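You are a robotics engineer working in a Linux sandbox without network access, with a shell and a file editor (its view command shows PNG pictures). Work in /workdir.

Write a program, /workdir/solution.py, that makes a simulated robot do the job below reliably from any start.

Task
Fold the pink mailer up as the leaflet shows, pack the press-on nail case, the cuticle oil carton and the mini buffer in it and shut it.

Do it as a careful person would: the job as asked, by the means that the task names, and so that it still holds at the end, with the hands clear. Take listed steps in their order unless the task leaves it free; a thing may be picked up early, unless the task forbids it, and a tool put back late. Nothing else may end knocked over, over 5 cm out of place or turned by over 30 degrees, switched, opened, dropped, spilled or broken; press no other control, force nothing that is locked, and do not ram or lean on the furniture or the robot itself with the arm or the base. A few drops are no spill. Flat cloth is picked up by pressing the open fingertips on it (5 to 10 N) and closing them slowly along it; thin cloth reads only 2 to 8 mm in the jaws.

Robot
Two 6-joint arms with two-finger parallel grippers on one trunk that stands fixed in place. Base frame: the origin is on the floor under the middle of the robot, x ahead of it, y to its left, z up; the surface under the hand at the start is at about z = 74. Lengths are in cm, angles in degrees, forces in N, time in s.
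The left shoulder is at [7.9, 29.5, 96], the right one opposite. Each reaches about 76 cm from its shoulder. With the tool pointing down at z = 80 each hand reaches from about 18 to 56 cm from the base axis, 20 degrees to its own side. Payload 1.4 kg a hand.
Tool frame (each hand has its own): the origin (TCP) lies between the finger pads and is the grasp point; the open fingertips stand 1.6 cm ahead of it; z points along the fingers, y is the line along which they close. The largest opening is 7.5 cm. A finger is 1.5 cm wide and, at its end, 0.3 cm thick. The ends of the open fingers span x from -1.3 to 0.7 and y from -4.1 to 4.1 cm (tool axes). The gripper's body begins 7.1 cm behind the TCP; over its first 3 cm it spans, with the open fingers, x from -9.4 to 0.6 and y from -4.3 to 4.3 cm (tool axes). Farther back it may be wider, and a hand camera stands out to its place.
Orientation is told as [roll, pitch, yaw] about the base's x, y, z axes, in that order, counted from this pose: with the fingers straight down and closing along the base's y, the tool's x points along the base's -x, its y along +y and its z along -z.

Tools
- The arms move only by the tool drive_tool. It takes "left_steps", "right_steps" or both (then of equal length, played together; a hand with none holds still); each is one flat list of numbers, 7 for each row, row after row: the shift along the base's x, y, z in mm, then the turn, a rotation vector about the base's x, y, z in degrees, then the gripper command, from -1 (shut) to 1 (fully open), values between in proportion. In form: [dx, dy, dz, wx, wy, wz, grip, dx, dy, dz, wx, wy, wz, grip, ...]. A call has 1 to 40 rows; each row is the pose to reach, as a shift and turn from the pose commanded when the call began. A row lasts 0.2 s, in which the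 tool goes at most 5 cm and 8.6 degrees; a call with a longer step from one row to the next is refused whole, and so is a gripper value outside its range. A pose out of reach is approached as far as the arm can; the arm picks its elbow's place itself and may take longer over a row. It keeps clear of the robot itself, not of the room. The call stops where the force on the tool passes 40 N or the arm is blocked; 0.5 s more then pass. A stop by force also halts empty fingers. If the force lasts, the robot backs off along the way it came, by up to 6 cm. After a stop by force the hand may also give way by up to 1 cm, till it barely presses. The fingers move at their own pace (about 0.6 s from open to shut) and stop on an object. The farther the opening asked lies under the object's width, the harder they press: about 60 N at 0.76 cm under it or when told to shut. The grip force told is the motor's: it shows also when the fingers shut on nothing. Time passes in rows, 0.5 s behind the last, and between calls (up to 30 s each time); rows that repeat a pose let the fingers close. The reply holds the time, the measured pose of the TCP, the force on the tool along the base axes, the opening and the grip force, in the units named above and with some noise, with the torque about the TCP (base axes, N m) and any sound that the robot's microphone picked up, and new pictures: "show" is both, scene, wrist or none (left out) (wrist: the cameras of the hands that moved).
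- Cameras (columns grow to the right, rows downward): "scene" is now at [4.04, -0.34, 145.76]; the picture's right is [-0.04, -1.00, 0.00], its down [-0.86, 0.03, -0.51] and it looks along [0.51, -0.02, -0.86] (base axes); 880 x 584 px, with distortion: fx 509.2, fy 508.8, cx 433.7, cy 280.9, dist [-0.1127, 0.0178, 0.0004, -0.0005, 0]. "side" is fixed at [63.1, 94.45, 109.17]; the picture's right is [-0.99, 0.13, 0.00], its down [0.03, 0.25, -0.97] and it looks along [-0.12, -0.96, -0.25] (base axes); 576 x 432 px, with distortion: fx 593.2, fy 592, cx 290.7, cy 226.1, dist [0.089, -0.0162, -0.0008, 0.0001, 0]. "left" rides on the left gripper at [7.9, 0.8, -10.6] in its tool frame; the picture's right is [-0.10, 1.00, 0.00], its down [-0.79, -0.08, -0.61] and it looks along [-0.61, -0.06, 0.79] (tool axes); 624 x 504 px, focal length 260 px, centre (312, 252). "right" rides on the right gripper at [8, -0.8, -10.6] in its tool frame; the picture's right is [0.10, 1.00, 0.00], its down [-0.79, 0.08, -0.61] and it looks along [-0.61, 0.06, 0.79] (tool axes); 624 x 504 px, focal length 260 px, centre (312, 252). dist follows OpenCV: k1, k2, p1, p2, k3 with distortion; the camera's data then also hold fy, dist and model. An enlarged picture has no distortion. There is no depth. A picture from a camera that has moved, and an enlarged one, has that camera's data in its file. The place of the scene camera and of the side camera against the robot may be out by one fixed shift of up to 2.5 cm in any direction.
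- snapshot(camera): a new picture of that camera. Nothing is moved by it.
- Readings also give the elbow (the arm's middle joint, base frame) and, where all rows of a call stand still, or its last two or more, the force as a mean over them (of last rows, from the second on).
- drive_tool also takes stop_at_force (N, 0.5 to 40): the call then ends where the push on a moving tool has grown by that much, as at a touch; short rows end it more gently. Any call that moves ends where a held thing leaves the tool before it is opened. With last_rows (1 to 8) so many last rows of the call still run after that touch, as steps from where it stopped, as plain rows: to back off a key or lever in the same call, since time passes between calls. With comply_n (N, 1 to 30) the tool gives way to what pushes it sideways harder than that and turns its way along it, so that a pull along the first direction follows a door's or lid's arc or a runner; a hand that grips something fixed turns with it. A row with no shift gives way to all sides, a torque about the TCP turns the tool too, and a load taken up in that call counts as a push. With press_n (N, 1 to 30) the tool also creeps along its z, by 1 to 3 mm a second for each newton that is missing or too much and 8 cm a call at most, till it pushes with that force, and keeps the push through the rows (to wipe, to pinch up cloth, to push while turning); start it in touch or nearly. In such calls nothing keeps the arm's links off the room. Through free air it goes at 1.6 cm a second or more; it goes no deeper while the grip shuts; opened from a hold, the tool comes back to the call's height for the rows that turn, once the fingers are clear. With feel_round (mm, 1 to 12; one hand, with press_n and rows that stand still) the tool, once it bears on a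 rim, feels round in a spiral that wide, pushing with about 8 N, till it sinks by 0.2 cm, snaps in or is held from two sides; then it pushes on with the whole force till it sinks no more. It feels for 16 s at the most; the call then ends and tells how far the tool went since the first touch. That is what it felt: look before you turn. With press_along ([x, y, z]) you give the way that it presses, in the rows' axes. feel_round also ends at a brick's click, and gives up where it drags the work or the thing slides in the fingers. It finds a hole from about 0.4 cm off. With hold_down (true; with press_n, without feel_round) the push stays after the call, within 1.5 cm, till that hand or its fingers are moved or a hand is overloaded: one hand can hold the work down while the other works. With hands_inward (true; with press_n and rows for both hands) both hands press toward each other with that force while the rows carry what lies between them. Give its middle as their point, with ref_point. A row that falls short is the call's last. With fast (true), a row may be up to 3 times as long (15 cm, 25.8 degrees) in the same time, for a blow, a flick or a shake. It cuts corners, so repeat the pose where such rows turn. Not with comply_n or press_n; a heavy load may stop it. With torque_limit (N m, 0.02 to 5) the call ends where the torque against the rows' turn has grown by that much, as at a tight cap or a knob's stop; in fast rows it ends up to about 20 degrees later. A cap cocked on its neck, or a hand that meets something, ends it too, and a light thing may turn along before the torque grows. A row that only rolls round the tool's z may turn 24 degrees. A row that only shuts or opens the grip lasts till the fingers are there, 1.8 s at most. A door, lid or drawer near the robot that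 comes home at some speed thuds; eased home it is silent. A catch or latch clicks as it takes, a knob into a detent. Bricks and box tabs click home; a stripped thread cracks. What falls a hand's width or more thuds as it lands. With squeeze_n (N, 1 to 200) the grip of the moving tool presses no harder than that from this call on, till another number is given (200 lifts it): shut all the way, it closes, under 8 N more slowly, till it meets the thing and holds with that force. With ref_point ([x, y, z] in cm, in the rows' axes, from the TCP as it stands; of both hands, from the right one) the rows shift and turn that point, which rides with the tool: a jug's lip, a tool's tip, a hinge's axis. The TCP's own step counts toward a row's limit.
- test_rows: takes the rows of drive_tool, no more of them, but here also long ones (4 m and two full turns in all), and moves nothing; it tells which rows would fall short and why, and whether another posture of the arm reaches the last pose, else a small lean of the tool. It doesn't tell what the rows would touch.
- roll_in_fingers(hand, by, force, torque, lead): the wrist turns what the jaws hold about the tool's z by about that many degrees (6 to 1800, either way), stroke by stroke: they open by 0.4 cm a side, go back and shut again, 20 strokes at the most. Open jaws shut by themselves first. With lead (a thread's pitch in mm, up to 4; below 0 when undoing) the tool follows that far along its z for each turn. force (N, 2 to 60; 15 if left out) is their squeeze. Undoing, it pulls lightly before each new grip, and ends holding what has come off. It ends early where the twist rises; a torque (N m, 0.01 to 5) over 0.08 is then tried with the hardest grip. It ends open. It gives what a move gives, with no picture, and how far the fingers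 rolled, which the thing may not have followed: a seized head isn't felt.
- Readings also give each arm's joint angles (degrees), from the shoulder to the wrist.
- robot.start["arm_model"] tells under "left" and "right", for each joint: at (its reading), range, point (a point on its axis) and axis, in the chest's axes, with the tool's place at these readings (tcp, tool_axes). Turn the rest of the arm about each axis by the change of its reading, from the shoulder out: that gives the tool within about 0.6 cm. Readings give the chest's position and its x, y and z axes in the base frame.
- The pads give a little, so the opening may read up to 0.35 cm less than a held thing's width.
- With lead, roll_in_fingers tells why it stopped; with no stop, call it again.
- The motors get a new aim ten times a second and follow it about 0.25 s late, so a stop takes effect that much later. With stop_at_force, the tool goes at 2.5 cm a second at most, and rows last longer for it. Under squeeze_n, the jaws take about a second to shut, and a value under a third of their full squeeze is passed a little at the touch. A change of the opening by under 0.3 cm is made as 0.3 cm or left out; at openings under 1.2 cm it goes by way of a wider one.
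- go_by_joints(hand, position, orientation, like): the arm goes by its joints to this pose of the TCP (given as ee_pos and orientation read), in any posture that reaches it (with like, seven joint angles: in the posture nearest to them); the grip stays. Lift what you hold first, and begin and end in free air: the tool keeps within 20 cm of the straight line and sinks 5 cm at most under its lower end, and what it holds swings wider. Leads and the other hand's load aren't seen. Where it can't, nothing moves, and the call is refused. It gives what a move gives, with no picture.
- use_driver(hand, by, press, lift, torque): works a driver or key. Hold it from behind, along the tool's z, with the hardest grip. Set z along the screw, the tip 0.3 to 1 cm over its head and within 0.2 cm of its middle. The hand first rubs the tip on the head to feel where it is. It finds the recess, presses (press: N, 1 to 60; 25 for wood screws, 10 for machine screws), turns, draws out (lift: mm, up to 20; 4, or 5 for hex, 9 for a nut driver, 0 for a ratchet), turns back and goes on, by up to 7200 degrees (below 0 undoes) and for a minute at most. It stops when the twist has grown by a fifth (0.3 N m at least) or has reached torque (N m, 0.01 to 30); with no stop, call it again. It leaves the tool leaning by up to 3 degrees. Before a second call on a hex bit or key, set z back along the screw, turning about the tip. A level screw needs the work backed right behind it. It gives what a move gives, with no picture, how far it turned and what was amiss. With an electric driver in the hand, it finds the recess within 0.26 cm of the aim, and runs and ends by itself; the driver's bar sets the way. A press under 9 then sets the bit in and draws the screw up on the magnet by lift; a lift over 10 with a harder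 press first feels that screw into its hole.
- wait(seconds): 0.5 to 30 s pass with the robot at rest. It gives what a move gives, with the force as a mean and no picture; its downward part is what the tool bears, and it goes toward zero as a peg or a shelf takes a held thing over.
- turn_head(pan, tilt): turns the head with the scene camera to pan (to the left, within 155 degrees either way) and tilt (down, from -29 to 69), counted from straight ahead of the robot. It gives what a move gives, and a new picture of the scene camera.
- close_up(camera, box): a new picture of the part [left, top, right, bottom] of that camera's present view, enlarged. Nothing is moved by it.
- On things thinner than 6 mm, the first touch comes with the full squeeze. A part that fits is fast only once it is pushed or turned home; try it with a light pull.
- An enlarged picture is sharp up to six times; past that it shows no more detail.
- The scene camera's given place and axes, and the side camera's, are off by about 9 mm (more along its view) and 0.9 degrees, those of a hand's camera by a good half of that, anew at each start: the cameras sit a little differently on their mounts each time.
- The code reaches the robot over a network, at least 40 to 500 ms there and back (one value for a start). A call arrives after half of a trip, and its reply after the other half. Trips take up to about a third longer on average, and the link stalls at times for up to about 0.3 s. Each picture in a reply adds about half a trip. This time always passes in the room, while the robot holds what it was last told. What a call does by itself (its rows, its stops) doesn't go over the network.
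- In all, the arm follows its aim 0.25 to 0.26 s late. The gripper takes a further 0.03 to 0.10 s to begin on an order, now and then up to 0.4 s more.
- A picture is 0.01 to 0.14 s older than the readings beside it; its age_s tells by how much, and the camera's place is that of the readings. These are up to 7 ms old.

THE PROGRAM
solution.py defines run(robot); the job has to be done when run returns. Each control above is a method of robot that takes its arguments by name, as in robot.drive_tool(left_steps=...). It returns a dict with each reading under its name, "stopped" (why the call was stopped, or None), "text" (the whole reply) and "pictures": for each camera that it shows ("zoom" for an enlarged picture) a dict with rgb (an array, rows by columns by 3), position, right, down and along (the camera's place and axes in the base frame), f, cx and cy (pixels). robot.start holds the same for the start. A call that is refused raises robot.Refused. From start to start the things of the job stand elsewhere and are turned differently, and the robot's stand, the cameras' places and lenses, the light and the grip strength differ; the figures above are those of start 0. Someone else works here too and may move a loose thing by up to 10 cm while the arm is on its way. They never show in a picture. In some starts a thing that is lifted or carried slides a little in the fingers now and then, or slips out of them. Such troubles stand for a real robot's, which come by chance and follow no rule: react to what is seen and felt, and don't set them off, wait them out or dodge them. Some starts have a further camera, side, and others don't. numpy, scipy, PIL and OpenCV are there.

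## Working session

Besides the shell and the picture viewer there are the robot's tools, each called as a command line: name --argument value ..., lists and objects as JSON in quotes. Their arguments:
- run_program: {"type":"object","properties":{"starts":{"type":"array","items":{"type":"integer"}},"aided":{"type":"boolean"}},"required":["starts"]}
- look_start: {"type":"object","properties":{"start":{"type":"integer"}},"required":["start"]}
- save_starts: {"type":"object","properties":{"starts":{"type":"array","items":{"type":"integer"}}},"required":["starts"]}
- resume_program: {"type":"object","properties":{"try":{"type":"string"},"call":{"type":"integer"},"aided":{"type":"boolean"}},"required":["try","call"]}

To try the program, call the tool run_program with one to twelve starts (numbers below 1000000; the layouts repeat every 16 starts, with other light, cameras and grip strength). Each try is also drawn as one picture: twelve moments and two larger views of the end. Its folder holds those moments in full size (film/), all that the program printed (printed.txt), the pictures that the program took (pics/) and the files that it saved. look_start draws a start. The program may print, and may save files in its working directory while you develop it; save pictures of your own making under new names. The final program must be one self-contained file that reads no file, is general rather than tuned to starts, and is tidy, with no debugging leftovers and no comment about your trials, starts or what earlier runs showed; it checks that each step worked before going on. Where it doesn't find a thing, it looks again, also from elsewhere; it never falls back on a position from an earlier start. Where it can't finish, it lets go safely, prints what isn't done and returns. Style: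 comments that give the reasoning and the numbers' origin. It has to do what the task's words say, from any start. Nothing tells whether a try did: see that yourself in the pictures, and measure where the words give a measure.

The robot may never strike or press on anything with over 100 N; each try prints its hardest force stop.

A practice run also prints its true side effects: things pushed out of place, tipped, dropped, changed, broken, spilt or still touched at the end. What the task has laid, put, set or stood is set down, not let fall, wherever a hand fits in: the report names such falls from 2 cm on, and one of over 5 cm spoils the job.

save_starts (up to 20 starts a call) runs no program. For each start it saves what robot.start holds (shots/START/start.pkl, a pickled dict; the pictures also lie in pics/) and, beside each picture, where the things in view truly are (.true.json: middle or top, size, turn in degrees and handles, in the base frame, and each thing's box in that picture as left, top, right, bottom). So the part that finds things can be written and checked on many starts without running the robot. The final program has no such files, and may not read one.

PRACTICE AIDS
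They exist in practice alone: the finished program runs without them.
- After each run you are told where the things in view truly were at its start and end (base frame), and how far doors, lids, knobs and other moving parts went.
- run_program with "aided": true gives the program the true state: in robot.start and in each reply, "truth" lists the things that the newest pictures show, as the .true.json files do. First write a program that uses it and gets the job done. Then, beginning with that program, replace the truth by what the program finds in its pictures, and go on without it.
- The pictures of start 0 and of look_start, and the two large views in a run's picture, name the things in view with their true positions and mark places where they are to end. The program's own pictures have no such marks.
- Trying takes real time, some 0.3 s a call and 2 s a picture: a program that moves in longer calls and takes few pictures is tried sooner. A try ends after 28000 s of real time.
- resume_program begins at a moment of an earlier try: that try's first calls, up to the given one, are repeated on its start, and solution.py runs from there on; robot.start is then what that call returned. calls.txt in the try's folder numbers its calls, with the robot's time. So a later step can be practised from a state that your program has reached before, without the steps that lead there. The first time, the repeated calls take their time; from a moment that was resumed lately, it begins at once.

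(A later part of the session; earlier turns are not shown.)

```bash
cd /workdir/src; cat d_model.py e_see.py f_plan.py
```

```text
# ---------------------------------------------------------------- the mailer

CARD = 0.3


def blank():
    """Panel -> (parent, a point of its crease, the way out from it, outline), measured on the flat blank.

    u runs to the right and v to the back, from the middle of the base.
    """
    def box(u0, u1, v0, v1):
        return [(u0, v0), (u1, v0), (u1, v1), (u0, v1)]
    tuck = [(-8.17, 23.6), (8.17, 23.6), (8.17, 27.5), (6.4, 29.3), (-6.4, 29.3), (-8.17, 27.5)]
    ear = [(9.5, 6.1), (14.95, 6.1), (14.95, 10.3), (12.35, 11.75), (9.5, 11.75)]
    wing = [(8.73 + 5.27 * k, 12.4 + 5.0 * k ** 1.8) for k in np.linspace(0, 1, 6)] + [(14, 21.1), (8.73, 23)]
    inner = [(16.82, -5.6), (22.85, -5.3), (22.85, 5.3), (16.82, 5.6)]
    panels = {'base': (None, (0, 0), (1, 0), box(-9.82, 9.82, -5.9, 5.9)),
              'front': ('base', (0, -5.9), (0, -1), box(-9.48, 9.48, -12.2, -5.9)),
              'back': ('base', (0, 5.9), (0, 1), box(-9.48, 9.48, 5.9, 12.2)),
              'lid': ('back', (0, 12.2), (0, 1), box(-8.73, 8.73, 12.2, 23.6)),
              'tuck': ('lid', (0, 23.6), (0, 1), tuck)}
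    for side, s in (('R', 1), ('L', -1)):
        for name, parent, crease, outline in (('fear', 'front', 9.5, [(u, -v) for u, v in ear]), ('bear', 'back', 9.5, ear),
                                              ('wing', 'lid', 8.73, wing), ('outer', 'base', 9.82, box(9.82, 16.12, -5.9, 5.9)),
                                              ('top', 'outer' + side, 16.12, box(16.12, 16.82, -5.6, 5.6)),
                                              ('inner', 'top' + side, 16.82, inner)):
            panels[name + side] = parent, (s * crease, 0), (s, 0), [(s * u, v) for u, v in outline]
    return panels


def half_planes(outline):
    """Inward normals and offsets of a convex outline's sides."""
    P = vec(outline)
    N = unit((np.roll(P, -1, 0) - P)[:, ::-1] * (-1, 1))
    N *= np.sign(dot(P.mean(0) - P, N))[:, None]
    return N.T, dot(P, N)


PANELS = blank()
SIDES = {name: half_planes(panel[3]) for name, panel in PANELS.items()}
SIGN = {'R': 1, 'L': -1}


def springs_back_to(bend):
    """The angle at which a crease rests after it was bent this far (a line through measured pairs)."""
    return 0.62 * max(bend - 14, 0)


def bend_for(rest):
    return rest / 0.62 + 14


def crease_torque(length, bend, rest=0):
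    """N cm that hold a crease of this length at an angle: elastic near its rest, and softer where it yields."""
    return 0.028 * length * min(bend - rest, bend - springs_back_to(bend))


class Mailer:
    """The middle and turn of the base, and the angle of every crease; the base's is how far it is rocked back."""

    def __init__(self, centre, yaw, **angles):
        self.centre, self.yaw = vec(centre[0], centre[1], TABLE), yaw
        self.angle = {name: angles.get(name, 0.0) for name in PANELS}
        self.R = rot(UP, yaw)
        self.u, self.v = self.R[:, 0], self.R[:, 1]
        rocked = self.R @ rot((-1, 0, 0), self.angle['base'])
        self.frames = {'base': (rocked, self.at(0, 5.9, CARD / 2) - 5.9 * rocked[:, 1])}

    def but(self, **angles):
        return Mailer(self.centre, self.yaw, **{**self.angle, **angles})

    def moved(self, centre, yaw):
        return Mailer(centre, yaw, **self.angle)

    def at(self, u, v, z=0.0):
        return self.centre + self.R @ vec(u, v, z)

    def local(self, p):
        return (p - self.centre) @ self.R

    def frame(self, name):
        """Turn and shift that take a panel from the flat blank to where it is."""
        if name not in self.frames:
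            parent, crease, out, _ = PANELS[name]
            R, t = self.frame(parent)
            Q = R @ rot((out[1], -out[0], 0), self.angle[name])
            self.frames[name] = Q, t + (R - Q) @ vec(*crease, 0)
        return self.frames[name]

    def on(self, name, uv, over=0.0):
        """Where points of the blank are, so far over the middle of the card."""
        R, t = self.frame(name)
        return t + vec(uv) @ R[:, :2].T + over * R[:, 2]

    def across(self, name):
        """The way from a panel's crease to its free edge, and the way that it faces."""
        R = self.frame(name)[0]
        return R @ vec(*PANELS[name][2], 0), R[:, 2]

    def crease(self, name):
        """A point of a panel's crease, the way out from it on the flat, and the way that the panel first rises."""
        parent, point, out, _ = PANELS[name]
        R = self.frame(parent)[0]
        return self.on(parent, point), R @ vec(*out, 0), R[:, 2]

    def outline(self, name):
        return self.on(name, PANELS[name][3])

    def beside(self, name, X):
        """How far points lie outside a panel's outline (below 0: inside), and how far over its middle."""
        R, t = self.frame(name)
        L, (N, offset) = (X - t) @ R, SIDES[name]
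        return (offset - L[..., :2] @ N).max(-1), L[..., 2]

    def gap(self, name, X):
        outside, over = self.beside(name, X)
        return np.hypot(np.maximum(outside, 0), over) - CARD / 2


# ---------------------------------------------------------------- seeing the mailer

def edge_samples(pitch=0.7):
    """Points along the blank's cut edges and creases: panel's number, place, direction, and 1 on a crease."""
    rows = []
    for k, (name, (parent, crease, out, outline)) in enumerate(PANELS.items()):
        for a, b in zip(vec(outline), np.roll(outline, -1, 0)):
            def along(point, way):
                return abs((a - point) @ way) + abs((b - point) @ way) < 0.02
            if not any(child[0] == name and along(*child[1:3]) for child in PANELS.values()):
                n = max(1, round(norm(b - a) / pitch))
                rows += [(k, *(a + (b - a) * (i + .5) / n), *unit(b - a), bool(parent) and along(crease, out)) for i in range(n)]
    return vec(rows)


def carried_by(name):
    return {name}.union(*[carried_by(child) for child, panel in PANELS.items() if panel[0] == name])


SAMPLES = edge_samples()
MOVES_WITH = {name: np.isin(SAMPLES[:, 0], [list(PANELS).index(n) for n in carried_by(name)]) for name in PANELS}


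def card_depth(mailer, eye, X):
    """Where the rays from the eye through X first meet card, as a share of the way to X (inf: nowhere)."""
    first = np.full(len(X), np.inf)
    for name, (N, offset) in SIDES.items():
        R, t = mailer.frame(name)
        start, rays = (eye - t) @ R, (X - eye) @ R
        k = (np.sign(start[2]) * CARD / 2 - start[2]) / (rays[:, 2] + 1e-9)
        hit = (k > 0) & ((start[:2] + k[:, None] * rays[:, :2]) @ N > offset).all(1)
        first = np.where(hit, np.minimum(first, k), first)
    return first


def colours(rgb, blur=0.9):
    """Pinkness, yellowness and lightness. As logarithms they change by a mere constant with light and colour cast."""
    r, g, b = np.moveaxis(np.log(cv2.GaussianBlur(rgb.astype(np.float32), (0, 0), blur) + 12), -1, 0)
    return r + b - 2 * g, r - b, (r + g + b) / 3


class View:
    """A picture made ready for fitting. turn (about the pivot) and shift put its camera's place right."""

    def __init__(self, picture, pivot=None, balls=()):
        self.given, self.rgb = picture, picture['rgb']
        self.pivot = picture['position'] if pivot is None else pivot
        self.turn, self.shift = np.eye(3), np.zeros(3)
        self.pink, _, self.light = colours(self.rgb)
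        self.blind = np.zeros_like(self.pink)
        ring = np.outer(cos(np.arange(0, 360, 30)), picture['right']) + np.outer(sin(np.arange(0, 360, 30)), picture['down'])
        for X, r in balls:
            ray = X - picture['position']
            if ray @ picture['along'] > max(0.45 * norm(ray), r):
                cv2.fillConvexPoly(self.blind, np.int32(project(picture, X + 1.15 * r * ring)), 1)

    @property
    def camera(self):
        return {**self.given, 'position': self.pivot + self.turn @ (self.given['position'] - self.pivot) + self.shift,
                **{k: self.turn @ self.given[k] for k in ('right', 'down', 'along')}}

    def edges(self, mailer):
        """The model's edges in sight: sample, place, pixel, normal in the picture (off the card), and if on the outline."""
        cam = self.camera
        eye, (X, T) = cam['position'], np.zeros((2, len(SAMPLES), 3))
        for k, name in enumerate(PANELS):
            (R, t), i = mailer.frame(name), SAMPLES[:, 0] == k
            X[i] = t + SAMPLES[i, 1:3] @ R[:, :2].T + R[:, 2] * np.sign((eye - t) @ R[:, 2]) * CARD / 2
            T[i] = SAMPLES[i, 3:5] @ R[:, :2].T
        px = project(cam, X)
        i = np.flatnonzero((unit(X - eye) @ cam['along'] > 0.45) & (px > 4).all(1) & (px + 5 < self.pink.shape[::-1]).all(1))
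        X, T, px = X[i], T[i], px[i]
        side = unit(np.cross(X - eye, T))
        here, one, other = card_depth(mailer, eye, np.r_[X, X + side * .45, X - side * .45]).reshape(3, -1)
        seen = (here > 1 - 0.35 / norm(X - eye)) & np.isfinite(np.minimum(one, other))
        side *= np.where(np.isfinite(other), 1, -1)[:, None]
        N = unit((project(cam, X + T * .1) - px)[:, ::-1] * (-1, 1))
        N *= np.sign(dot(project(cam, X + side * .1) - px, N))[:, None]
        return i[seen], X[seen], px[seen], N[seen], np.isinf(np.maximum(one, other))[seen]

    def evidence(self, px, N, rim, reach, step, half):
        """How much like the expected edge the picture looks (0 to 1) at each offset along the normals; nan where hidden."""
        k = max(2, round(half / step))
        offsets = np.arange(-reach - k, reach + k + 1) * step

        def profile(image, slides=(-.7, 0, .7), border=cv2.BORDER_REPLICATE):
            lines = [px[:, None] + N[:, None] * offsets[:, None] + N[:, None, ::-1] * (-s * k * step, s * k * step) for s in slides]
            return np.mean([cv2.remap(image, np.float32(m), None, cv2.INTER_LINEAR, borderMode=border, borderValue=1) for m in lines], 0)

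        def change(values, by):
            return values[:, k - by:len(offsets) - k - by] - values[:, k + by:len(offsets) - k + by]
        pink, light = profile(self.pink), profile(self.light)
        # The outline is where the pink ends; an edge in front of other card is a step or a dark line in the lightness.
        furrow = (light[:, :-2 * k] + light[:, 2 * k:]) / 2 - light[:, k:-k]
        line = np.maximum(np.abs(change(light, 1)) / .16, furrow / .08) * (np.abs(change(pink, k)) < .25)
        strength = np.maximum(np.where(rim[:, None], change(pink, k // 2) / .09, line), 0) ** 2
        likeness = strength / (1 + strength) * np.where(rim, 1, .6)[:, None]
        return np.where(profile(self.blind, (0,), cv2.BORDER_CONSTANT)[:, k:-k] < .01, likeness, np.nan)


def best_offsets(J, likeness, prior, wide, rng):
    """The changes z (in units of their spread) that bring the edges, which move by J z, onto what looks like them."""
    n, rows, z = likeness.shape[1] // 2, np.arange(len(J)), np.zeros(J.shape[1])
    cover = np.eye(len(z))
    for blur in (6, 5, 4, 3, 2.5, 2) if wide else ():
        soft = cv2.GaussianBlur(cv2.dilate(np.float32(likeness), np.ones((1, int(blur) * 2 - 1))), (31, 1), blur / 1.5)
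        soft, Z = np.pad(soft, ((0, 0), (1, 1)), constant_values=.1), rng.multivariate_normal(z, cover, 1500)
        score = soft[rows, np.clip(np.rint(Z @ J.T) + n + 1, 0, 2 * n + 2).astype(int)].sum(1) - 1.5 * dot(Z + prior, Z + prior)
        best = Z[np.argsort(-score)[:60]]
        z, cover = best.mean(0), np.cov(best.T) * 1.3 + 1e-4 * np.eye(len(z))
    offsets = np.arange(-n, n + 1)
    for width in np.geomspace(min(6, n / 2.5), 1.5, 8):
        near = np.exp(-.5 * ((offsets - (J @ z)[:, None]) / width) ** 2)
        pull = near * likeness ** 2
        aim = pull @ offsets / (pull.sum(1) + 1e-9)
        weight = pull.sum(1) / (pull.sum(1) + 0.05 * near.sum(1) + 1e-9) / (4 * max(width, 2) ** 2)
        H = J.T @ (J * weight[:, None]) + np.eye(len(z))
        z = np.linalg.solve(H, J.T @ (weight * aim) - prior)
    return z, np.sqrt(np.diag(np.linalg.inv(H)))


def fit(view, mailer, turn=0, shift=0, place=0, yaw=0, reach=2.5, **creases):
    """Fit the camera, the base and the creases to a picture; the arguments tell how unsure each is.

    Gives the mailer, the share of its outline that was found, and how unsure the creases still are.
    """
    spread = vec([turn] * 3 + [shift] * 3 + [place] * 2 + [yaw] + list(creases.values())) + 1e-3
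    total, rng = 0 * spread, np.random.default_rng(0)
    for search in (reach, 1.0, 0.4):
        i, X, px, N, rim = view.edges(mailer)
        if len(i) < 12:
            return mailer, 0.0, creases
        cam = view.camera
        scale = cam['f'] / np.median((X - cam['position']) @ cam['along'])
        step = max(0.6, 0.06 * scale)
        n = int(search * scale / step) + 2
        likeness = view.evidence(px, N, rim, n, step, 0.25 * scale)
        G = np.stack([dot(project(cam, X + e * .05) - px, N) / .05 for e in np.eye(3)], 1) / step

        def about(point):
            return np.radians(np.cross(X - point, G))
        J = [-about(view.pivot + view.shift), -G, G[:, :2], about(mailer.centre)[:, 2:]]
        for name in creases:
            point, out, up = mailer.crease(name)
            J.append((about(point) @ np.cross(out, up) * MOVES_WITH[name][i])[:, None])
        J = np.hstack(J) * spread
        z, left = best_offsets(J, np.nan_to_num(likeness, nan=.1), total / spread, search > 1.5, rng)
        d = z * spread
        total += d
        view.turn, view.shift = spin(d[:3]) @ view.turn, view.shift + d[3:6]
        mailer = mailer.moved(mailer.centre[:2] + d[6:8], mailer.yaw + d[8])
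        mailer = mailer.but(**{name: mailer.angle[name] + a for name, a in zip(creases, d[9:])})
    found = likeness[np.arange(len(i)), np.clip(np.rint(J @ z) + n, 0, 2 * n).astype(int)][rim]
    return mailer, (found > .4).sum() / max(np.isfinite(found).sum(), 12), dict(zip(creases, (left * spread)[9:]))


def mount_error(picture, p, R, opening):
    """The shift of a hand's camera (tool axes) that puts the open fingertips where it shows them; None if unclear."""
    tips, found = p + vec([(0.6, s * (opening / 2 + .15), TIP) for s in (-1, 1)]) @ R.T, []
    red = cv2.GaussianBlur(picture['rgb'][..., 0].astype(np.float32), (0, 0), 0.7)
    for x, y in np.int32(project(picture, tips)):
        window = red[y - 30:y + 45, x - 30:x + 30]
        ground, finger = np.median(window[:8]), np.percentile(window, 5)
        dark = cv2.morphologyEx(np.uint8(window < .55 * finger + .45 * ground), cv2.MORPH_OPEN, np.ones((3, 3)))
        n, labels = cv2.connectedComponents(dark)
        rows, columns = np.nonzero(labels == 1 + np.argmax(np.bincount(labels[-1], minlength=n + 1)[1:]))
        if ground < 1.7 * finger + 10 or len(rows) < 100 or rows.min() < 3 or (rows <= rows.min() + 3).sum() > 45:
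            return None
        found.append((x - 30 + columns[rows <= rows.min() + 2].mean(), y - 30.5 + rows.min()))
    best = least_squares(lambda d: (project({**picture, 'position': picture['position'] + R @ d}, tips) - found).ravel(), np.zeros(3))
    return best.x if np.abs(best.fun).max() < 2.5 and norm(best.x) < 2 else None


# ---------------------------------------------------------------- planning

ROOMY = 2.5                                      # more clearance than this is no better
CHEST = vec(-50, -50, 79.5), vec(16.1, 50, 85.4)  # the plate under the arms, which the robot guards
PARKED = {name: fk(name, vec(-70, 10, 85, 70, 90, 0)) for name in HANDS}  # out at the sides, out of the head's view
# A hand is steered by its fingertips, so a gap counts for more there than at the wrist. They may touch what they work on.
WORTH = np.r_[np.interp(BALLS[:, 2], (-8, 1.6), (1, 3)), np.ones(9)]
AT_WORK = np.r_[np.where(BALLS[:, 2] > -3, 9, 0), np.zeros(9)]


def ball_gaps(X, r, Y, s):
    """The least gap between each set of balls X[i] and the balls Y."""
    squares = dot(X, X)[..., None] + dot(Y, Y) - 2 * X @ Y.T
    return (np.sqrt(np.maximum(squares, 0)) - s - r[:, None]).min((-1, -2))


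def commanded(hand, P, R, push):
    """The poses by which the command leads a pushing hand. It is these that the robot keeps clear of its other arm."""
    q = ik(hand, P, R)[0]
    return fk(hand, q + give(hand, q, push + 0 * P))


class Space:
    """Where an arm may be: inside its limits, and clear of robot, table, mailer and whatever else stands there."""

    def __init__(self):
        self.things = []
        self.skew = {name: np.eye(3) for name in HANDS}

    def reach(self, hand, P, R, push=ZERO):
        """The room to the joints' limits, 5 degrees to the cm. It is the command, which leads a pushing hand, that must be in reach."""
        q, margin, _ = ik(hand, P, self.skew[hand].T @ R)
        if push.any():
            q = q + give(hand, q, push + 0 * P)
            margin = np.minimum(margin, np.minimum(q - RANGES[:, 0], RANGES[:, 1] - q).min(-1) + 2)
        return (margin - 3) / 5

    def room(self, hand, P, R, jaws, mailer, touching=(), other=None):
        """The clearance of poses in cm."""
        X, r, _ = body(hand, P, R, jaws)
        gap = X[..., 2] - TABLE + AT_WORK * ('table' in touching)
        for name in PANELS:
            # Panels that lie flat are part of the table.
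            if mailer.outline(name)[:, 2].max() > TABLE + 0.7:
                gap = np.minimum(gap, mailer.gap(name, X) + AT_WORK * (name in touching))
        off = np.maximum(CHEST[0] - X, X - CHEST[1])
        far = np.min([norm(np.maximum(off, 0)) + np.minimum(off.max(-1), 0)] + [thing.gap(X) for thing in self.things], 0)
        room = np.minimum(np.minimum((gap - r) * WORTH, far - r).min(-1), self.reach(hand, P, R))
        return room if other is None else np.minimum(room, ball_gaps(X, r, *other) - 1)

    def rate(self, hand, steps, touching, other=None):
        """The least clearance along the steps for each of the choices that they hold."""
        room = np.minimum(np.min([self.reach(hand, step.p, step.R, step.push) for step in steps], 0), ROOMY)
        for step in steps:
            i = np.flatnonzero(room > -0.5)
            room[i] = np.minimum(room[i], self.room(hand, step.p[i], step.R[i], step.jaws, step.mailer, touching, other))
        return room

    def route(self, hand, start, goal, jaws, mailer, other, touching=()):
        """Poses that lead from one pose to another through free air, and their least clearance."""
        def lifted(pose, rise, back):
            p, R = pose
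            return [(p + rise * k * (UP * (1 - back) - R[:, 2] * back), R) for k in (.25, .5, .75, 1)]
        lifts = [(0, 0), (4, 0), (4, 1), (9, 0), (9, 1)]
        vias = list(product((0, 6, 13, 22), (0, 0.35, 0.75)))
        parked, best = ik(hand, *PARKED[hand])[0], None
        for first, last, (rise, inward) in sorted(product(lifts, lifts, vias), key=lambda c: c[0][0] + c[1][0] + c[2][0] + 25 * c[2][1]):
            up, down = lifted(start, *first), lifted(goal, *last)[::-1]
            a, b = ik(hand, *up[-1])[0], ik(hand, *down[0])[0]
            p, R = fk(hand, (a + b) / 2 * (1 - inward) + parked * inward)
            via, k = ik(hand, p + rise * UP, R)[0], np.linspace(0, 1, 2 + int(np.abs(b - a).max() / 7 + rise / 2 + 10 * inward))[:, None]
            poses = up + list(zip(*fk(hand, a + (b - a) * k + 4 * k * (1 - k) * (via - (a + b) / 2)))) + down + [goal]
            P, R = map(np.array, zip(*poses))
            room = self.room(hand, P, R, jaws, mailer, touching, other)
            # The ends are as close to things as the work needs; from there the clearance has to grow.
            wanted = np.min([np.full(len(P), 2.0)] + [room[i] + 0.3 * norm(P - P[i]) for i in (0, -1)], 0)
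            lack = (wanted - room).max() + max(0.0, -room.min())
            if best is None or lack < best[0] - 0.1:
                best = lack, poses, room.min()
            if best[0] < 0.25:
                break
        return best[1:]


def turns(out, leans, tilts, twists):
    """Tool axes in the mailer's frame, and a cost: leaning toward out and along the crease, closing along out."""
    out = vec(*out, 0)
    lean, tilt, twist = vec(list(product(leans, tilts, twists))).T
    along = np.cross(UP, out)
    R = spin(np.outer(lean, along)) @ spin(np.outer(tilt, out)) @ spin(np.outer(twist, UP)) @ axes(-UP, along)
    return R, np.abs(lean - leans[0]) / 80 + np.abs(tilt) / 80 + np.abs(wrap(twist, 180)) / 200


def leaning(leans, headings=8, rolls=12):
    """Tool axes that lean by these angles in every direction and are rolled every way, and their leans."""
    lean, heading, roll = vec([c for c in product(leans, np.arange(headings) * 360 / headings, np.arange(rolls) * 360 / rolls)
                               if c[0] or not c[1]]).T
    return spin(arm_plane(heading)[0] * lean[:, None]) @ spin(np.outer(roll, UP)) @ axes(-UP, vec(1, 0, 0)), lean


class Way:
    """A piece of work and the ways to do it. steps(mailer, turn, spot) gives its poses, for one choice or for many."""

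    def __init__(self, steps, turned, spots, touching, cost=0.0):
        self.steps, self.touching = steps, touching
        self.turn, self.cost = np.repeat(turned[0], len(spots), 0), np.repeat(turned[1], len(spots)) + cost
        self.spot = np.tile(vec(spots), (len(turned[0]), 1))


class Plan:
    """One way, the hand that takes it, and the other hand's hold."""

    def __init__(self, way, i, hand, hold, room, score):
        self.way, self.i, self.hand, self.hold, self.room, self.score = way, i, hand, hold, room, score

    def steps(self, mailer):
        return list(self.way.steps(mailer, self.way.turn[self.i], self.way.spot[self.i]))


def alone(space, mailer, way, hand, other, like=None):
    """The best way for one hand beside the balls of the other arm, with the tool turned much like a given one."""
    steps = list(way.steps(mailer, way.turn, way.spot))
    room = space.rate(hand, steps, way.touching, other)
    score = room - way.cost - (0 if like is None else norm(rotvec(steps[0].R @ like.T)) / 60)
    i = np.argmax(np.where(room > 0, score, room - 99))
    return Plan(way, i, hand, None, room[i], score[i])


def choose(space, mailer, ways, holds, held=None):
    """The best pair of a way to work and a hold for the other hand. held is a hold that a hand has already."""
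    best = None
    for way, hand in product(ways, HANDS):
        steps = list(way.steps(mailer, way.turn, way.spot))
        room = space.rate(hand, steps, way.touching)
        order = [i for i in np.argsort(way.cost - room)[:25] if room[i] > -0.5]
        if not order or (best and room[order[0]] - way.cost[order[0]] <= best.score):
            continue
        if not holds:
            best = Plan(way, order[0], hand, None, room[order[0]], room[order[0]] - way.cost[order[0]])
            continue
        other, states, options = OTHER[hand], [step.mailer for step in (steps[0], steps[len(steps) // 2], steps[-1])], []
        for hold in holds:
            first, second, *_, last = hold.steps(mailer, hold.turn, hold.spot)
            rooms = space.rate(other, [first, second] + [last._replace(mailer=state) for state in states], hold.touching)
            costs = hold.cost - 0.8 * (np.arange(len(rooms)) == held.i if held and held.way is hold and held.hand == other else 0)
            options += [(rooms[j], costs[j], hold, j, last.p[j], last.R[j], last.jaws) for j in np.argsort(costs - rooms)[:400] if rooms[j] > -0.5]
        if not options:
            continue
        rooms, costs, kinds, numbers, P, R, jaws = map(np.array, zip(*options))
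        Y, s, _ = body(other, P, R, jaws)
        for i in order:
            bound = np.minimum(rooms, room[i]) - costs - way.cost[i]
            j = np.flatnonzero(bound > (best.score + 0.05 if best else -9))
            if len(j):
                poses = [(step.p[i], step.R[i], step.jaws) for step in steps[:-1:2] + steps[-1:]]
                poses += [(*commanded(hand, step.p[i], step.R[i], (step.push + 0 * step.p)[i]), step.jaws) for step in steps[-1:2:-2]]
                X = np.concatenate([body(hand, *pose)[0][::2] for pose in poses])
                gaps = np.minimum(ball_gaps(np.float32(Y[j]), s, np.float32(X), np.resize(s[::2], len(X))) - 1.2, np.minimum(rooms[j], room[i]))
                k = np.argmax(gaps - costs[j])
                score = gaps[k] - costs[j[k]] - way.cost[i]
                if not best or score > best.score:
                    best = Plan(way, i, hand, Plan(kinds[j[k]], numbers[j[k]], other, None, gaps[k], 0), gaps[k], score)
    return best
```

```bash
cd /workdir/src; cat g_ways.py h_job.py
```

```text
# ---------------------------------------------------------------- ways to handle card

SWEEP_JAWS = 3.5
ROCK = 16
GRIP_OF_TABLE = 0.65  # friction of card on the table, from the force while dragging
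# Places on the free edges for a finger, clear of the thumb notch and of the tabs.
EDGE = {'front': [(u, -12.2) for u in (-4, 4)],
        **{'inner' + side: [(s * 22.85, 0)] for side, s in SIGN.items()},
        **{'wing' + side: [(s * 14, 19)] for side, s in SIGN.items()}}


def press_on(spots, force=22, drag_to=None):
    """Shut fingertips stand on card that lies on the table, to hold it or to drag it along."""
    def steps(mailer, turn, spot):
        R = mailer.R @ turn
        p = mailer.on('base', spot, CARD / 2) - R[..., 2] * TIP + corner_drop(R)
        yield Step(p + 4 * UP, R, 0, ZERO, mailer)
        yield Step(p + UP, R, 0, ZERO, mailer)
        yield Step(p, R, 0, -force * UP, mailer)
        for k in () if drag_to is None else (0, 0.5, 1):
            shift = drag_to.centre - mailer.centre
            yield Step(p + k * shift, R, 0, force * (GRIP_OF_TABLE * unit(shift) - UP), mailer.moved(mailer.centre + k * shift, mailer.yaw))
    R, lean = leaning((0, 11, 22, 32))
    return Way(steps, (R, 0.7 * (lean / 32) ** 2), spots, ('table',))


def rock_back():
    """Shut fingertips press on the raised lid. The mailer rocks about its back crease, and what lay flat leaves the table."""
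    def steps(mailer, turn, spot):
        R, rocked = mailer.R @ turn, mailer.but(base=ROCK)
        offset = corner_drop(R) - R[..., 2] * TIP
        yield Step(mailer.on('lid', spot, CARD / 2) + offset + 3 * UP, R, 0, ZERO, mailer)
        yield Step(mailer.on('lid', spot, CARD / 2) + offset, R, 0, ZERO, mailer)
        yield Step(rocked.on('lid', spot, CARD / 2) + offset, R, 0, ZERO, rocked)
    R, lean = leaning((0, 11, 22, 32))
    return Way(steps, (R, lean / 100), [(0, 19), (0, 16.5)], ('lid',))


def flip_up(name, force):
    """The outer finger's pad slides against a flat edge, bears hard on it, and carries it up by friction."""
    def steps(mailer, turn, spot):
        R, out = mailer.R @ turn, mailer.crease(name)[1]
        offset = corner_drop(R) - fingertip(R, WIDE, out) - CARD / 2 * UP
        p = mailer.on(name, spot) * (1, 1, 0) + (TABLE + CARD / 2) * UP + offset
        yield Step(p + out + 4 * UP, R, WIDE, ZERO, mailer)
        yield Step(p + out + 0.8 * UP, R, WIDE, ZERO, mailer)
        yield Step(p + out, R, WIDE, -5 * UP, mailer)
        yield Step(p, R, WIDE, -5 * UP - force * out, mailer)
        for angle, share in ((16, 1), (30, 1), (45, 0.8), (60, 0.4)):
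            state = mailer.but(**{name: angle})
            yield Step(state.on(name, spot) + offset, R, WIDE, -share * force * out, state)
    # The least lean that keeps the inner finger off the card: the edge slips sooner with more.
    return Way(steps, turns(PANELS[name][2], (6.5,), (0, -12, 12, -24, 24, -34, 34), (0, 180)), EDGE[name], ('table', name))


def bearing(mailer, name, spot, R, depth, jaws):
    """Where the TCP is when the outer finger bears on a panel's outer face, so far in from its free edge.

    While the panel is flatter than the finger, it is the edge that lies on the finger.
    """
    edge, out = mailer.on(name, spot, -CARD / 2), mailer.crease(name)[1]
    along, face = mailer.across(name)
    finger = -R[..., 2]
    return edge - depth * np.where(dot(finger, face)[..., None] > 0, finger, along) - fingertip(R, jaws, out)


def sweep_over(name, bend, length, rest):
    """The outer finger goes under a raised panel, leaning, and comes upright as it pushes the panel round its level crease.

    Upright, it keeps its height however the load makes the soft wrist lag.
    """
    def steps(mailer, turn, spot):
        rest, (crease, out, up) = mailer.angle[name], mailer.crease(name)
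        jaws = SWEEP_JAWS if rest > 5 else WIDE
        mailer = mailer if rest > 5 else mailer.but(**{name: 17})
        width = dot(mailer.on(name, spot) - crease, mailer.across(name)[0])[..., None]

        def turned(angle):
            return rot(np.cross(up, out), np.interp(angle, (35, 80), (27, 0))) @ mailer.R @ turn
        R = turned(rest)
        bite = np.clip((mailer.on(name, spot)[..., 2:] - TABLE - 0.3 - corner_drop(R)[..., 2:]) / -R[..., 2:, 2], 0, 1.8)
        p, down = bearing(mailer, name, spot, R, bite, jaws), 4 * (bite < 1.8)
        yield Step(p + 2 * out + 4 * UP, R, jaws, ZERO, mailer)
        yield Step(p + 2 * out, R, jaws, -down * UP, mailer)
        yield Step(p + 0.1 * UP, R, jaws, -6 * out * (rest > 5), mailer)
        for angle in [a for a in (25, 45, 65, 85, 110, 132) if mailer.angle[name] + 7 < a < bend - 10] + [bend]:
            state, depth = mailer.but(**{name: angle}), np.interp(angle, (110, 132), (2, 1.4))
            along, face = state.across(name)
            # A flat edge stays on the finger by friction, which takes a push toward the crease.
            push = face * crease_torque(length, angle, rest) / (width - depth * (angle > 80)) - along * np.interp(angle, (35, 80), (6, 0))
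            yield Step(bearing(state, name, spot, turned(angle), depth, SWEEP_JAWS), turned(angle), SWEEP_JAWS, push, state)
    # Under a low edge there is no room for a slanting fingertip.
    tilts, twists = ((0, -15, 15), (0, 180)) if rest < 20 else ((0, -18, 18, -32, 32), (0, 180, 20, -20, 160, 200))
    return Way(steps, turns(PANELS[name][2], (6, 15, -3), tilts, twists), EDGE[name], ('table', name))


def roll_over(side):
    """The inner finger carries a side flap up and over; the outer one comes down behind the outer wall and backs it."""
    outer, top, inner = (name + side for name in ('outer', 'top', 'inner'))

    def steps(mailer, turn, spot):
        out, mailer = mailer.crease(outer)[1], mailer.but(back=90)
        # Angles of the outer wall and of the two creases of its top together, as equally stiff creases share a push.
        for k, (wall, fold) in enumerate([(6, 10), (25, 25), (45, 42), (68, 58), (84, 75), (88, 100), (90, 125), (90, 150)]):
            state, slope = mailer.but(**{outer: wall, top: fold / 2, inner: fold / 2}), wall + fold
            R = rot(np.cross(UP, out), np.interp(slope, (50, 125), (34, 0))) @ mailer.R @ turn
            # It ends off the middle, so that the finger's heel is clear of the walls.
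            v = np.interp(slope, (16, 160), (0, 2)) * turn[..., 1, :1]
            edge, (along, face) = state.on(inner, spot + v * (0, 1), -CARD / 2), state.across(inner)
            tip = edge - np.where(dot(R[..., 2], face)[..., None] < 0, -(2.0 if k == 0 else 2.8) * R[..., 2] - 0.6 * out, 1.9 * along - 0.15 * out)
            jaws = 0 if slope < 130 else min(WIDE, dot(state.crease(top)[0] - state.on(inner, (SIGN[side] * 21, 0)), out) + np.interp(fold, (100, 150), (3, 0.6)))
            p = tip - fingertip(R, jaws, -out)
            if k == 0:
                yield Step(p + 2.5 * out + 4 * UP, R, 0, ZERO, mailer)
                yield Step(p + 2.5 * out, R, 0, ZERO, mailer)
            yield Step(p, R, jaws, face * crease_torque(11, fold / 2) / 4.2 * (fold < 120), state)
        # The tabs only reach their slots when the fingers squeeze close to them.
        state = mailer.but(**{outer: 90, top: 90, inner: 90})
        yield Step(state.on(outer, (SIGN[side] * 11.3, 0) + v * (0, 1), 0.35) - TIP * R[..., 2], R, 2.6, ZERO, state)
    return Way(steps, turns(PANELS[outer][2], (0,), (0, -15, 15, -28, 28), (0, 180)), EDGE[inner], ('table', outer, top, inner, 'fear' + side, 'bear' + side))


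def swing_in(name, bend):
    """Shut fingers reach down beside an upright ear and push it round its crease."""
    (s, _), (_, t) = PANELS[name][2], PANELS[PANELS[name][0]][2]

    def steps(mailer, turn, spot):
        R, rest = mailer.R @ turn, mailer.angle[name]
        for k, angle in enumerate(np.linspace(rest - 18, bend, 3 + int((bend - rest) / 20))):
            state = mailer.but(**{name: angle})
            p, face = state.on(name, spot) - TIP * R[..., 2], state.across(name)[1]
            # The fingers widen upward, so it may be the ear's top edge that meets them first.
            outside, over = state.beside(name, p[..., None, :] + BALLS[:FINGER_BALLS, :3] @ np.swapaxes(R, -1, -2))
            p = p - face * np.where(outside < 0, over + BALLS[:FINGER_BALLS, 3] + CARD / 2, 0).max(-1)[..., None]
            if k == 0:
                yield Step(p + 5 * UP, R, 0, ZERO, mailer)
            yield Step(p, R, 0, crease_torque(5.65, max(angle, rest), rest) / 3.8 * face, state if k else mailer)
    R, lean = leaning((0, 12, 24, 36, 48))
    heel = atan2(t * R[:, 1, 0], -s * R[:, 0, 0])
    keep = np.abs(heel + 15) < 80
    spots = [(s * 12.8, 19.3)] if 'wing' in name else [(s * 13.5, t * 8.9), (s * 14, t * 9.4)]
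    return Way(steps, (R[keep], (lean / 40 + np.abs(heel + 15) / 120)[keep]), spots, (name,))


def pinch(mailer, name, turn, spot):
    """The pose of a hand whose fingertips reach to a spot of a panel; turn is given in the panel's frame."""
    R = mailer.frame(name)[0] @ turn
    return mailer.on(name, spot, 0.35 * name.startswith('outer')) - TIP * R[..., 2], R


def in_plane(out, slants):
    """Tool axes, in a panel's frame, that come over its edge on one side and close on its faces, and their cost."""
    out = vec(*out, 0)
    slant, side = vec(list(product(slants, (1, -1)))).T
    return spin(np.outer(slant, UP)) @ axes(-out + 0 * side[:, None], np.outer(side, np.cross(UP, out))), np.abs(slant) / 100


def take_wall(name, out, spots, goal=None):
    """An upright wall is pinched from above, to keep it and the mailer in place or to slide them to a goal."""
    def steps(mailer, turn, spot):
        p, R = pinch(mailer, name, turn, spot)
        yield Step(p - 6 * R[..., 2], R, 3, ZERO, mailer)
        yield Step(p, R, 3, ZERO, mailer)
        yield Step(p, R, 0, ZERO, mailer)
        for k in () if goal is None else np.linspace(0, 1, 7):
            state = mailer.moved(mailer.centre + k * (goal.centre - mailer.centre), mailer.yaw + k * (goal.yaw - mailer.yaw))
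            yield Step(*pinch(state, name, turn, spot), 0, -2 * UP, state)
    layers = [layer + name[-1] for layer in ('top', 'inner', 'fear', 'bear') if name.startswith('outer')]
    return Way(steps, in_plane(out, (0, -15, 15, -30, 30, -45, 45)), spots, (name, *layers))


def take_ear(side):
    """A back ear is pinched and drawn down onto the base, which sets the back wall upright and holds the mailer."""
    name = 'bear' + side

    def steps(mailer, turn, spot):
        p, R = pinch(mailer, name, turn, spot)
        yield Step(p - 5 * R[..., 2], R, 2.6, ZERO, mailer)
        yield Step(p, R, 2.6, ZERO, mailer)
        for k in (0, 0.5, 1):
            state = mailer.but(**{n: (1 - k) * mailer.angle[n] + k * 90 for n in ('back', name)})
            yield Step(*pinch(state, name, turn, spot), 0, -10 * k * UP, state)
    return Way(steps, in_plane((0, 1), (0, -12, 12, -24, 24, -36, 36)), [(SIGN[side] * 13, 8.3)], (name, 'fear' + side))


def carry(name, out, slants, spots, goals, askew=0):
    """A panel is pinched and taken through goals, each a few angles of the creases that it hangs on."""
    def steps(mailer, turn, spot):
        before, mailer = mailer, mailer.but(**{name: mailer.angle[name] + askew})
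        p, R = pinch(mailer, name, turn, spot)
        yield Step(p - 5.5 * R[..., 2], R, 4.5 + askew / 10, ZERO, before)
        yield Step(p, R, 4.5 + askew / 10, ZERO, before)
        yield Step(p, R, 0, ZERO, mailer)
        for goal in goals:
            for k in (1 / 3, 1 / 2, 1):
                mailer = mailer.but(**{n: (1 - k) * mailer.angle[n] + k * a for n, a in goal.items()})
                yield Step(*pinch(mailer, name, turn, spot), 0, ZERO, mailer)
    return Way(steps, in_plane(out, slants), spots, (name,))


def hem(side):
    """Open jaws slide over the lid from the side. One finger lays the wing over, and then they squeeze the fold flat."""
    name, s = 'wing' + side, SIGN[side]

    def steps(mailer, turn, spot):
        R, rest = mailer.frame('lid')[0] @ turn, mailer.angle[name]
        for u, over, jaws, wing in ((13.5, 0.5, 5, rest), (11, 0.5, 5, rest), (7.7, 0.5, 5, 112), (7, 1.2, 3.6, 122), (5.7, 1.2, 3.2, 137), (5.6, 0.3, 0, 172), (6, 2.7, WIDE, 96), (12, 2.7, WIDE, 96)):
            yield Step(mailer.on('lid', spot + (s * u, 0), over) - TIP * R[..., 2], R, jaws, -5 * s * mailer.u * (u < 9 and 0 < jaws < WIDE), mailer.but(**{name: wing}))
    return Way(steps, in_plane((s, 0), s * vec(0, -15, 15, 30, 45)), [(0, 18.5)], (name, 'lid'))


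def press_top(side, force, leans):
    """Shut fingertips stand on a finished side wall."""
    def steps(mailer, turn, spot):
        R = mailer.R @ turn
        p = mailer.on('base', spot, 6.3 + CARD / 2) - R[..., 2] * TIP + corner_drop(R)
        yield Step(p + 3 * UP, R, 0, ZERO, mailer)
        yield Step(p + UP, R, 0, ZERO, mailer)
        yield Step(p, R, 0, -force * UP, mailer)
    return Way(steps, turns((SIGN[side], 0), leans, (0, -15, 15, -30, 30), range(0, 360, 30)), [(SIGN[side] * 9.47, 0)],
               [layer + side for layer in ('outer', 'top', 'inner', 'fear', 'bear', 'wing')])


def tuck_in():
    """Open jaws ride on the ridge between lid and tuck flap: one finger lowers the lid, the other keeps the flap bent."""
    def steps(mailer, turn, spot):
        u = spot * (1, 0)
        start = 180 - mailer.angle['back'] - mailer.angle['lid']
        for k, (ajar, tuck, depth) in enumerate([(start, mailer.angle['tuck'], 4.4), (78, 72, 4.2), (62, 86, 4), (46, 97, 3.8), (33, 104, 3.4), (25, 103, 3.2), (18, 97, 2.7)]):
            state = mailer.but(lid=180 - mailer.angle['back'] - ajar, tuck=tuck)
            tip = state.on('tuck', u + (0, 23.6 + depth), -CARD / 2)
            R = rot(mailer.u, np.interp(ajar, (40, 90), (0, 28))) @ mailer.R @ turn
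            below = depth * sin(tuck - ajar)
            jaws = float(np.clip(depth * cos(tuck - ajar) + max(below, 0) * cos(ajar) / sin(ajar) + 0.6, 5, WIDE))
            p = tip - fingertip(R, jaws, -mailer.v)
            if k == 0:
                yield Step(p + 4 * UP, R, jaws, ZERO, mailer)
            yield Step(p, R, jaws, state.across('tuck')[1] * crease_torque(16.3, tuck, mailer.angle['tuck']) / depth, state)
    return Way(steps, turns((0, -1), (0,), (0, -15, 15, -28, 28), (0, 180, 15, -15, 165, 195)), [(u, 0) for u in (-3, 0, 3)], ('tuck', 'lid', 'front'))


def z_fold(bend, wing, lid):
    """The right wing, pinched, carries the lid's crease round the back wall's arc while the lid keeps its slope."""
    def steps(mailer, turn, spot):
        p, R = pinch(mailer, 'wingR', turn, spot)
        yield Step(p - 5 * R[..., 2], R, 3.5, ZERO, mailer)
        yield Step(p, R, 3.5, ZERO, mailer)
        rest = mailer.angle['back']
        for back in np.linspace(rest, bend, 8):
            slope = np.interp(back, (rest, rest + 30, bend), (rest + mailer.angle['lid'], lid - 12, lid))
            state = mailer.but(back=back, lid=slope - back, wingR=np.interp(back, (rest, rest + 30), (mailer.angle['wingR'], wing)))
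            # A push along the wall holds the base down and takes torque off the pinch.
            force, (along, face) = (crease_torque(19, back, rest) + crease_torque(17.5, max(back - slope, 0))) / 6.3, state.across('back')
            yield Step(*pinch(state, 'wingR', turn, spot), 0, force * (face - 0.5 * along), state)
    return Way(steps, in_plane((1, 0), (0, -15, 15, -30, 30, -45, 45)), [(10.6, 18.5)], ('wingR',), abs(wing - 80) / 60 + abs(lid - 40) / 60)


ON_BASE = press_on(list(product((-7, -3.5, 0, 3.5, 7), (-3, 0, 3))))
ON_LID = press_on(list(product((-4, 0, 3), (10, 15, 19))))


BY_BACK = press_on(list(product((0, 2, 4, 6), (-2,))))
BY_FRONT = press_on(list(product((-3, 0, 3), (0, 2.5))), 17)
AWAY_FROM = {side: press_on(list(product(s * vec(-6, -3, 0), (-2, 0, 2))), 16) for side, s in SIGN.items()}
AT_SIDE = {side: take_wall('outer' + side, (s, 0), [(s * 12.6, v) for v in (-2, 0, 2)]) for side, s in SIGN.items()}
AT_FRONT = take_wall('front', (0, -1), [(u, -8.6) for u in (-6.5, -4, 4, 6.5)])

SLANTS = (0, -15, 15, -30, 30, -45, 45)
RAISE_LID = carry('wingR', (1, 0), (15, 30, 45, 60), [(10.6, 19), (11, 18)], [{'lid': 0}])
BEND_TUCK = carry('tuck', (0, 1), SLANTS, [(u, 25.6) for u in (-4, 0, 4)], [{'lid': -45, 'tuck': 100}, {'lid': -10, 'tuck': 53}], 25)
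ROLL_WING = {side: carry('wing' + side, (s, 0), s * vec(15, 30, 45, 60), [(s * 11.2, 19), (s * 11.2, 18)], [{'wing' + side: 125}, {'wing' + side: 70}], 20) for side, s in SIGN.items()}
ON_TOP = {side: press_top(side, 14, (30, 40)) for side in SIGN}
# ---------------------------------------------------------------- working with two hands

class Bench:
    """Both hands at the mailer: looking, getting about, and holding it down."""

    def __init__(self, robot):
        self.rig, self.space = Rig(robot), Space()
        self.hands = self.rig.hands
        self.mailer, self.held = None, None

    def balls(self, name, pad=0.0):
        hand = self.hands[name]
        X, r, _ = body(name, *hand.pose, hand.opening)
        return X, r + pad

    def hand_view(self, name):
        hand, picture = self.hands[name], self.rig.picture(name)
        p, R = hand.raw
        if hand.opening > 6 and len(hand.mounts) < 7:
            hand.mounts += [d for d in [mount_error(picture, p, R, hand.opening)] if d is not None]
        place = picture['position'] + R @ np.median(hand.mounts or [np.zeros(3)], 0)
        picture = {**picture, 'position': hand.pose[0] + hand.turn @ (place - p),
                   **{k: hand.turn @ picture[k] for k in ('right', 'down', 'along')}}
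        own = list(zip(*self.balls(name, 0.45)))[:len(BALLS) - 4]
        return View(picture, hand.pose[0], own + list(zip(*self.balls(OTHER[name], 1.3))))

    def look(self, name, **creases):
        """Put a hand's pose right by what its camera shows of the mailer, and measure creases."""
        hand, view = self.hands[name], self.hand_view(name)
        self.mailer, found, _ = fit(view, self.mailer, turn=2.5, shift=0.6, **creases)
        hand.shift, hand.turn = hand.shift + view.shift, view.turn @ hand.turn
        return found

    def travel(self, name, p, R, jaws, touching=()):
        hand = self.hands[name]
        for _ in range(2):
            slim = min(jaws, hand.jaws)
            poses, room = self.space.route(name, hand.aim, (p, R), slim, self.mailer, self.balls(OTHER[name]), touching)
            if room > -0.3 and self.rig.move(name, [Step(*pose, slim) for pose in poses] + [Step(jaws=jaws)], stride=3.5):
                return
            if not self.held or self.held.hand == name:
                self.park(OTHER[name])
        raise Failed(f'the {name} hand found no free way')

    def park(self, name):
        if norm(self.hands[name].aim[0] - PARKED[name][0]) > 5:
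            poses, _ = self.space.route(name, self.hands[name].aim, PARKED[name], WIDE, self.mailer, self.balls(OTHER[name]))
            self.rig.move(name, [Step(*pose) for pose in poses] + [Step(jaws=WIDE)], stride=3.5)

    def approach(self, plan):
        """Bring a hand to the first step of a plan. Its jaws stay open until its camera's mount is known."""
        step = plan.steps(self.mailer)[0]
        self.travel(plan.hand, step.p, step.R, WIDE if len(self.hands[plan.hand].mounts) < 3 else step.jaws)

    def hold(self, plan):
        self.approach(plan)
        self.look(plan.hand)
        if not plan.steps(self.mailer)[0].jaws:
            self.touch_down(plan.hand, *plan.steps(self.mailer)[1:3])
        else:
            steps = self.grip(plan, plan.way.touching[0])
            self.rig.move(plan.hand, steps[1:], stride=0.8)
            self.mailer = steps[-1].mailer
            self.note('held', plan.hand)
        self.held = plan

    def touch_down(self, name, over, pressing):
        """Meet the table at 2 cm a second, for a faster touch is a blow, and then press."""
        self.rig.move(name, [over])
        return (self.rig.move(name, [pressing._replace(push=-6 * UP)], stride=0.4)
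                and self.rig.move(name, [pressing], stride=0.8))

    def feel_table(self, name, level=TABLE):
        """A fingertip that presses on something tells its own height better than the camera does."""
        hand = self.hands[name]
        p, R = hand.pose
        error = level - (p + fingertip(R, hand.opening, -UP) - corner_drop(R))[2]
        hand.shift = hand.shift + np.clip(error, -0.6, 0.6) * UP

    def let_go(self):
        if self.held:
            name, pinched, self.held = self.held.hand, self.held.steps(self.mailer)[0].jaws, None
            p, R = self.hands[name].pose
            if pinched:
                self.rig.move(name, [Step(p, R), Step(jaws=3)], rest=3)
                self.rig.go(name, p - 6 * R[:, 2])
            else:
                self.rig.move(name, [Step(p + 0.5 * UP, R), Step(p + 4 * UP)])

    def plan(self, ways, holds):
        self.space.skew = {name: hand.turn for name, hand in self.hands.items()}
        plan = choose(self.space, self.mailer, ways, holds, self.held)
        if not plan or plan.room < 0:
            raise Failed('the hands have no room')
        return plan

    def prepare(self, ways, holds):
        """Choose how to do a piece of work, hold the mailer for it, and bring the working hand over its start."""
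        plan = self.plan(ways, holds)
        old, new = self.held, plan.hold
        if not (old and new and (old.way, old.i, old.hand) == (new.way, new.i, new.hand)):
            self.let_go()
            self.park(plan.hand)
            if new:
                self.hold(new)
        self.approach(plan)
        return plan
```

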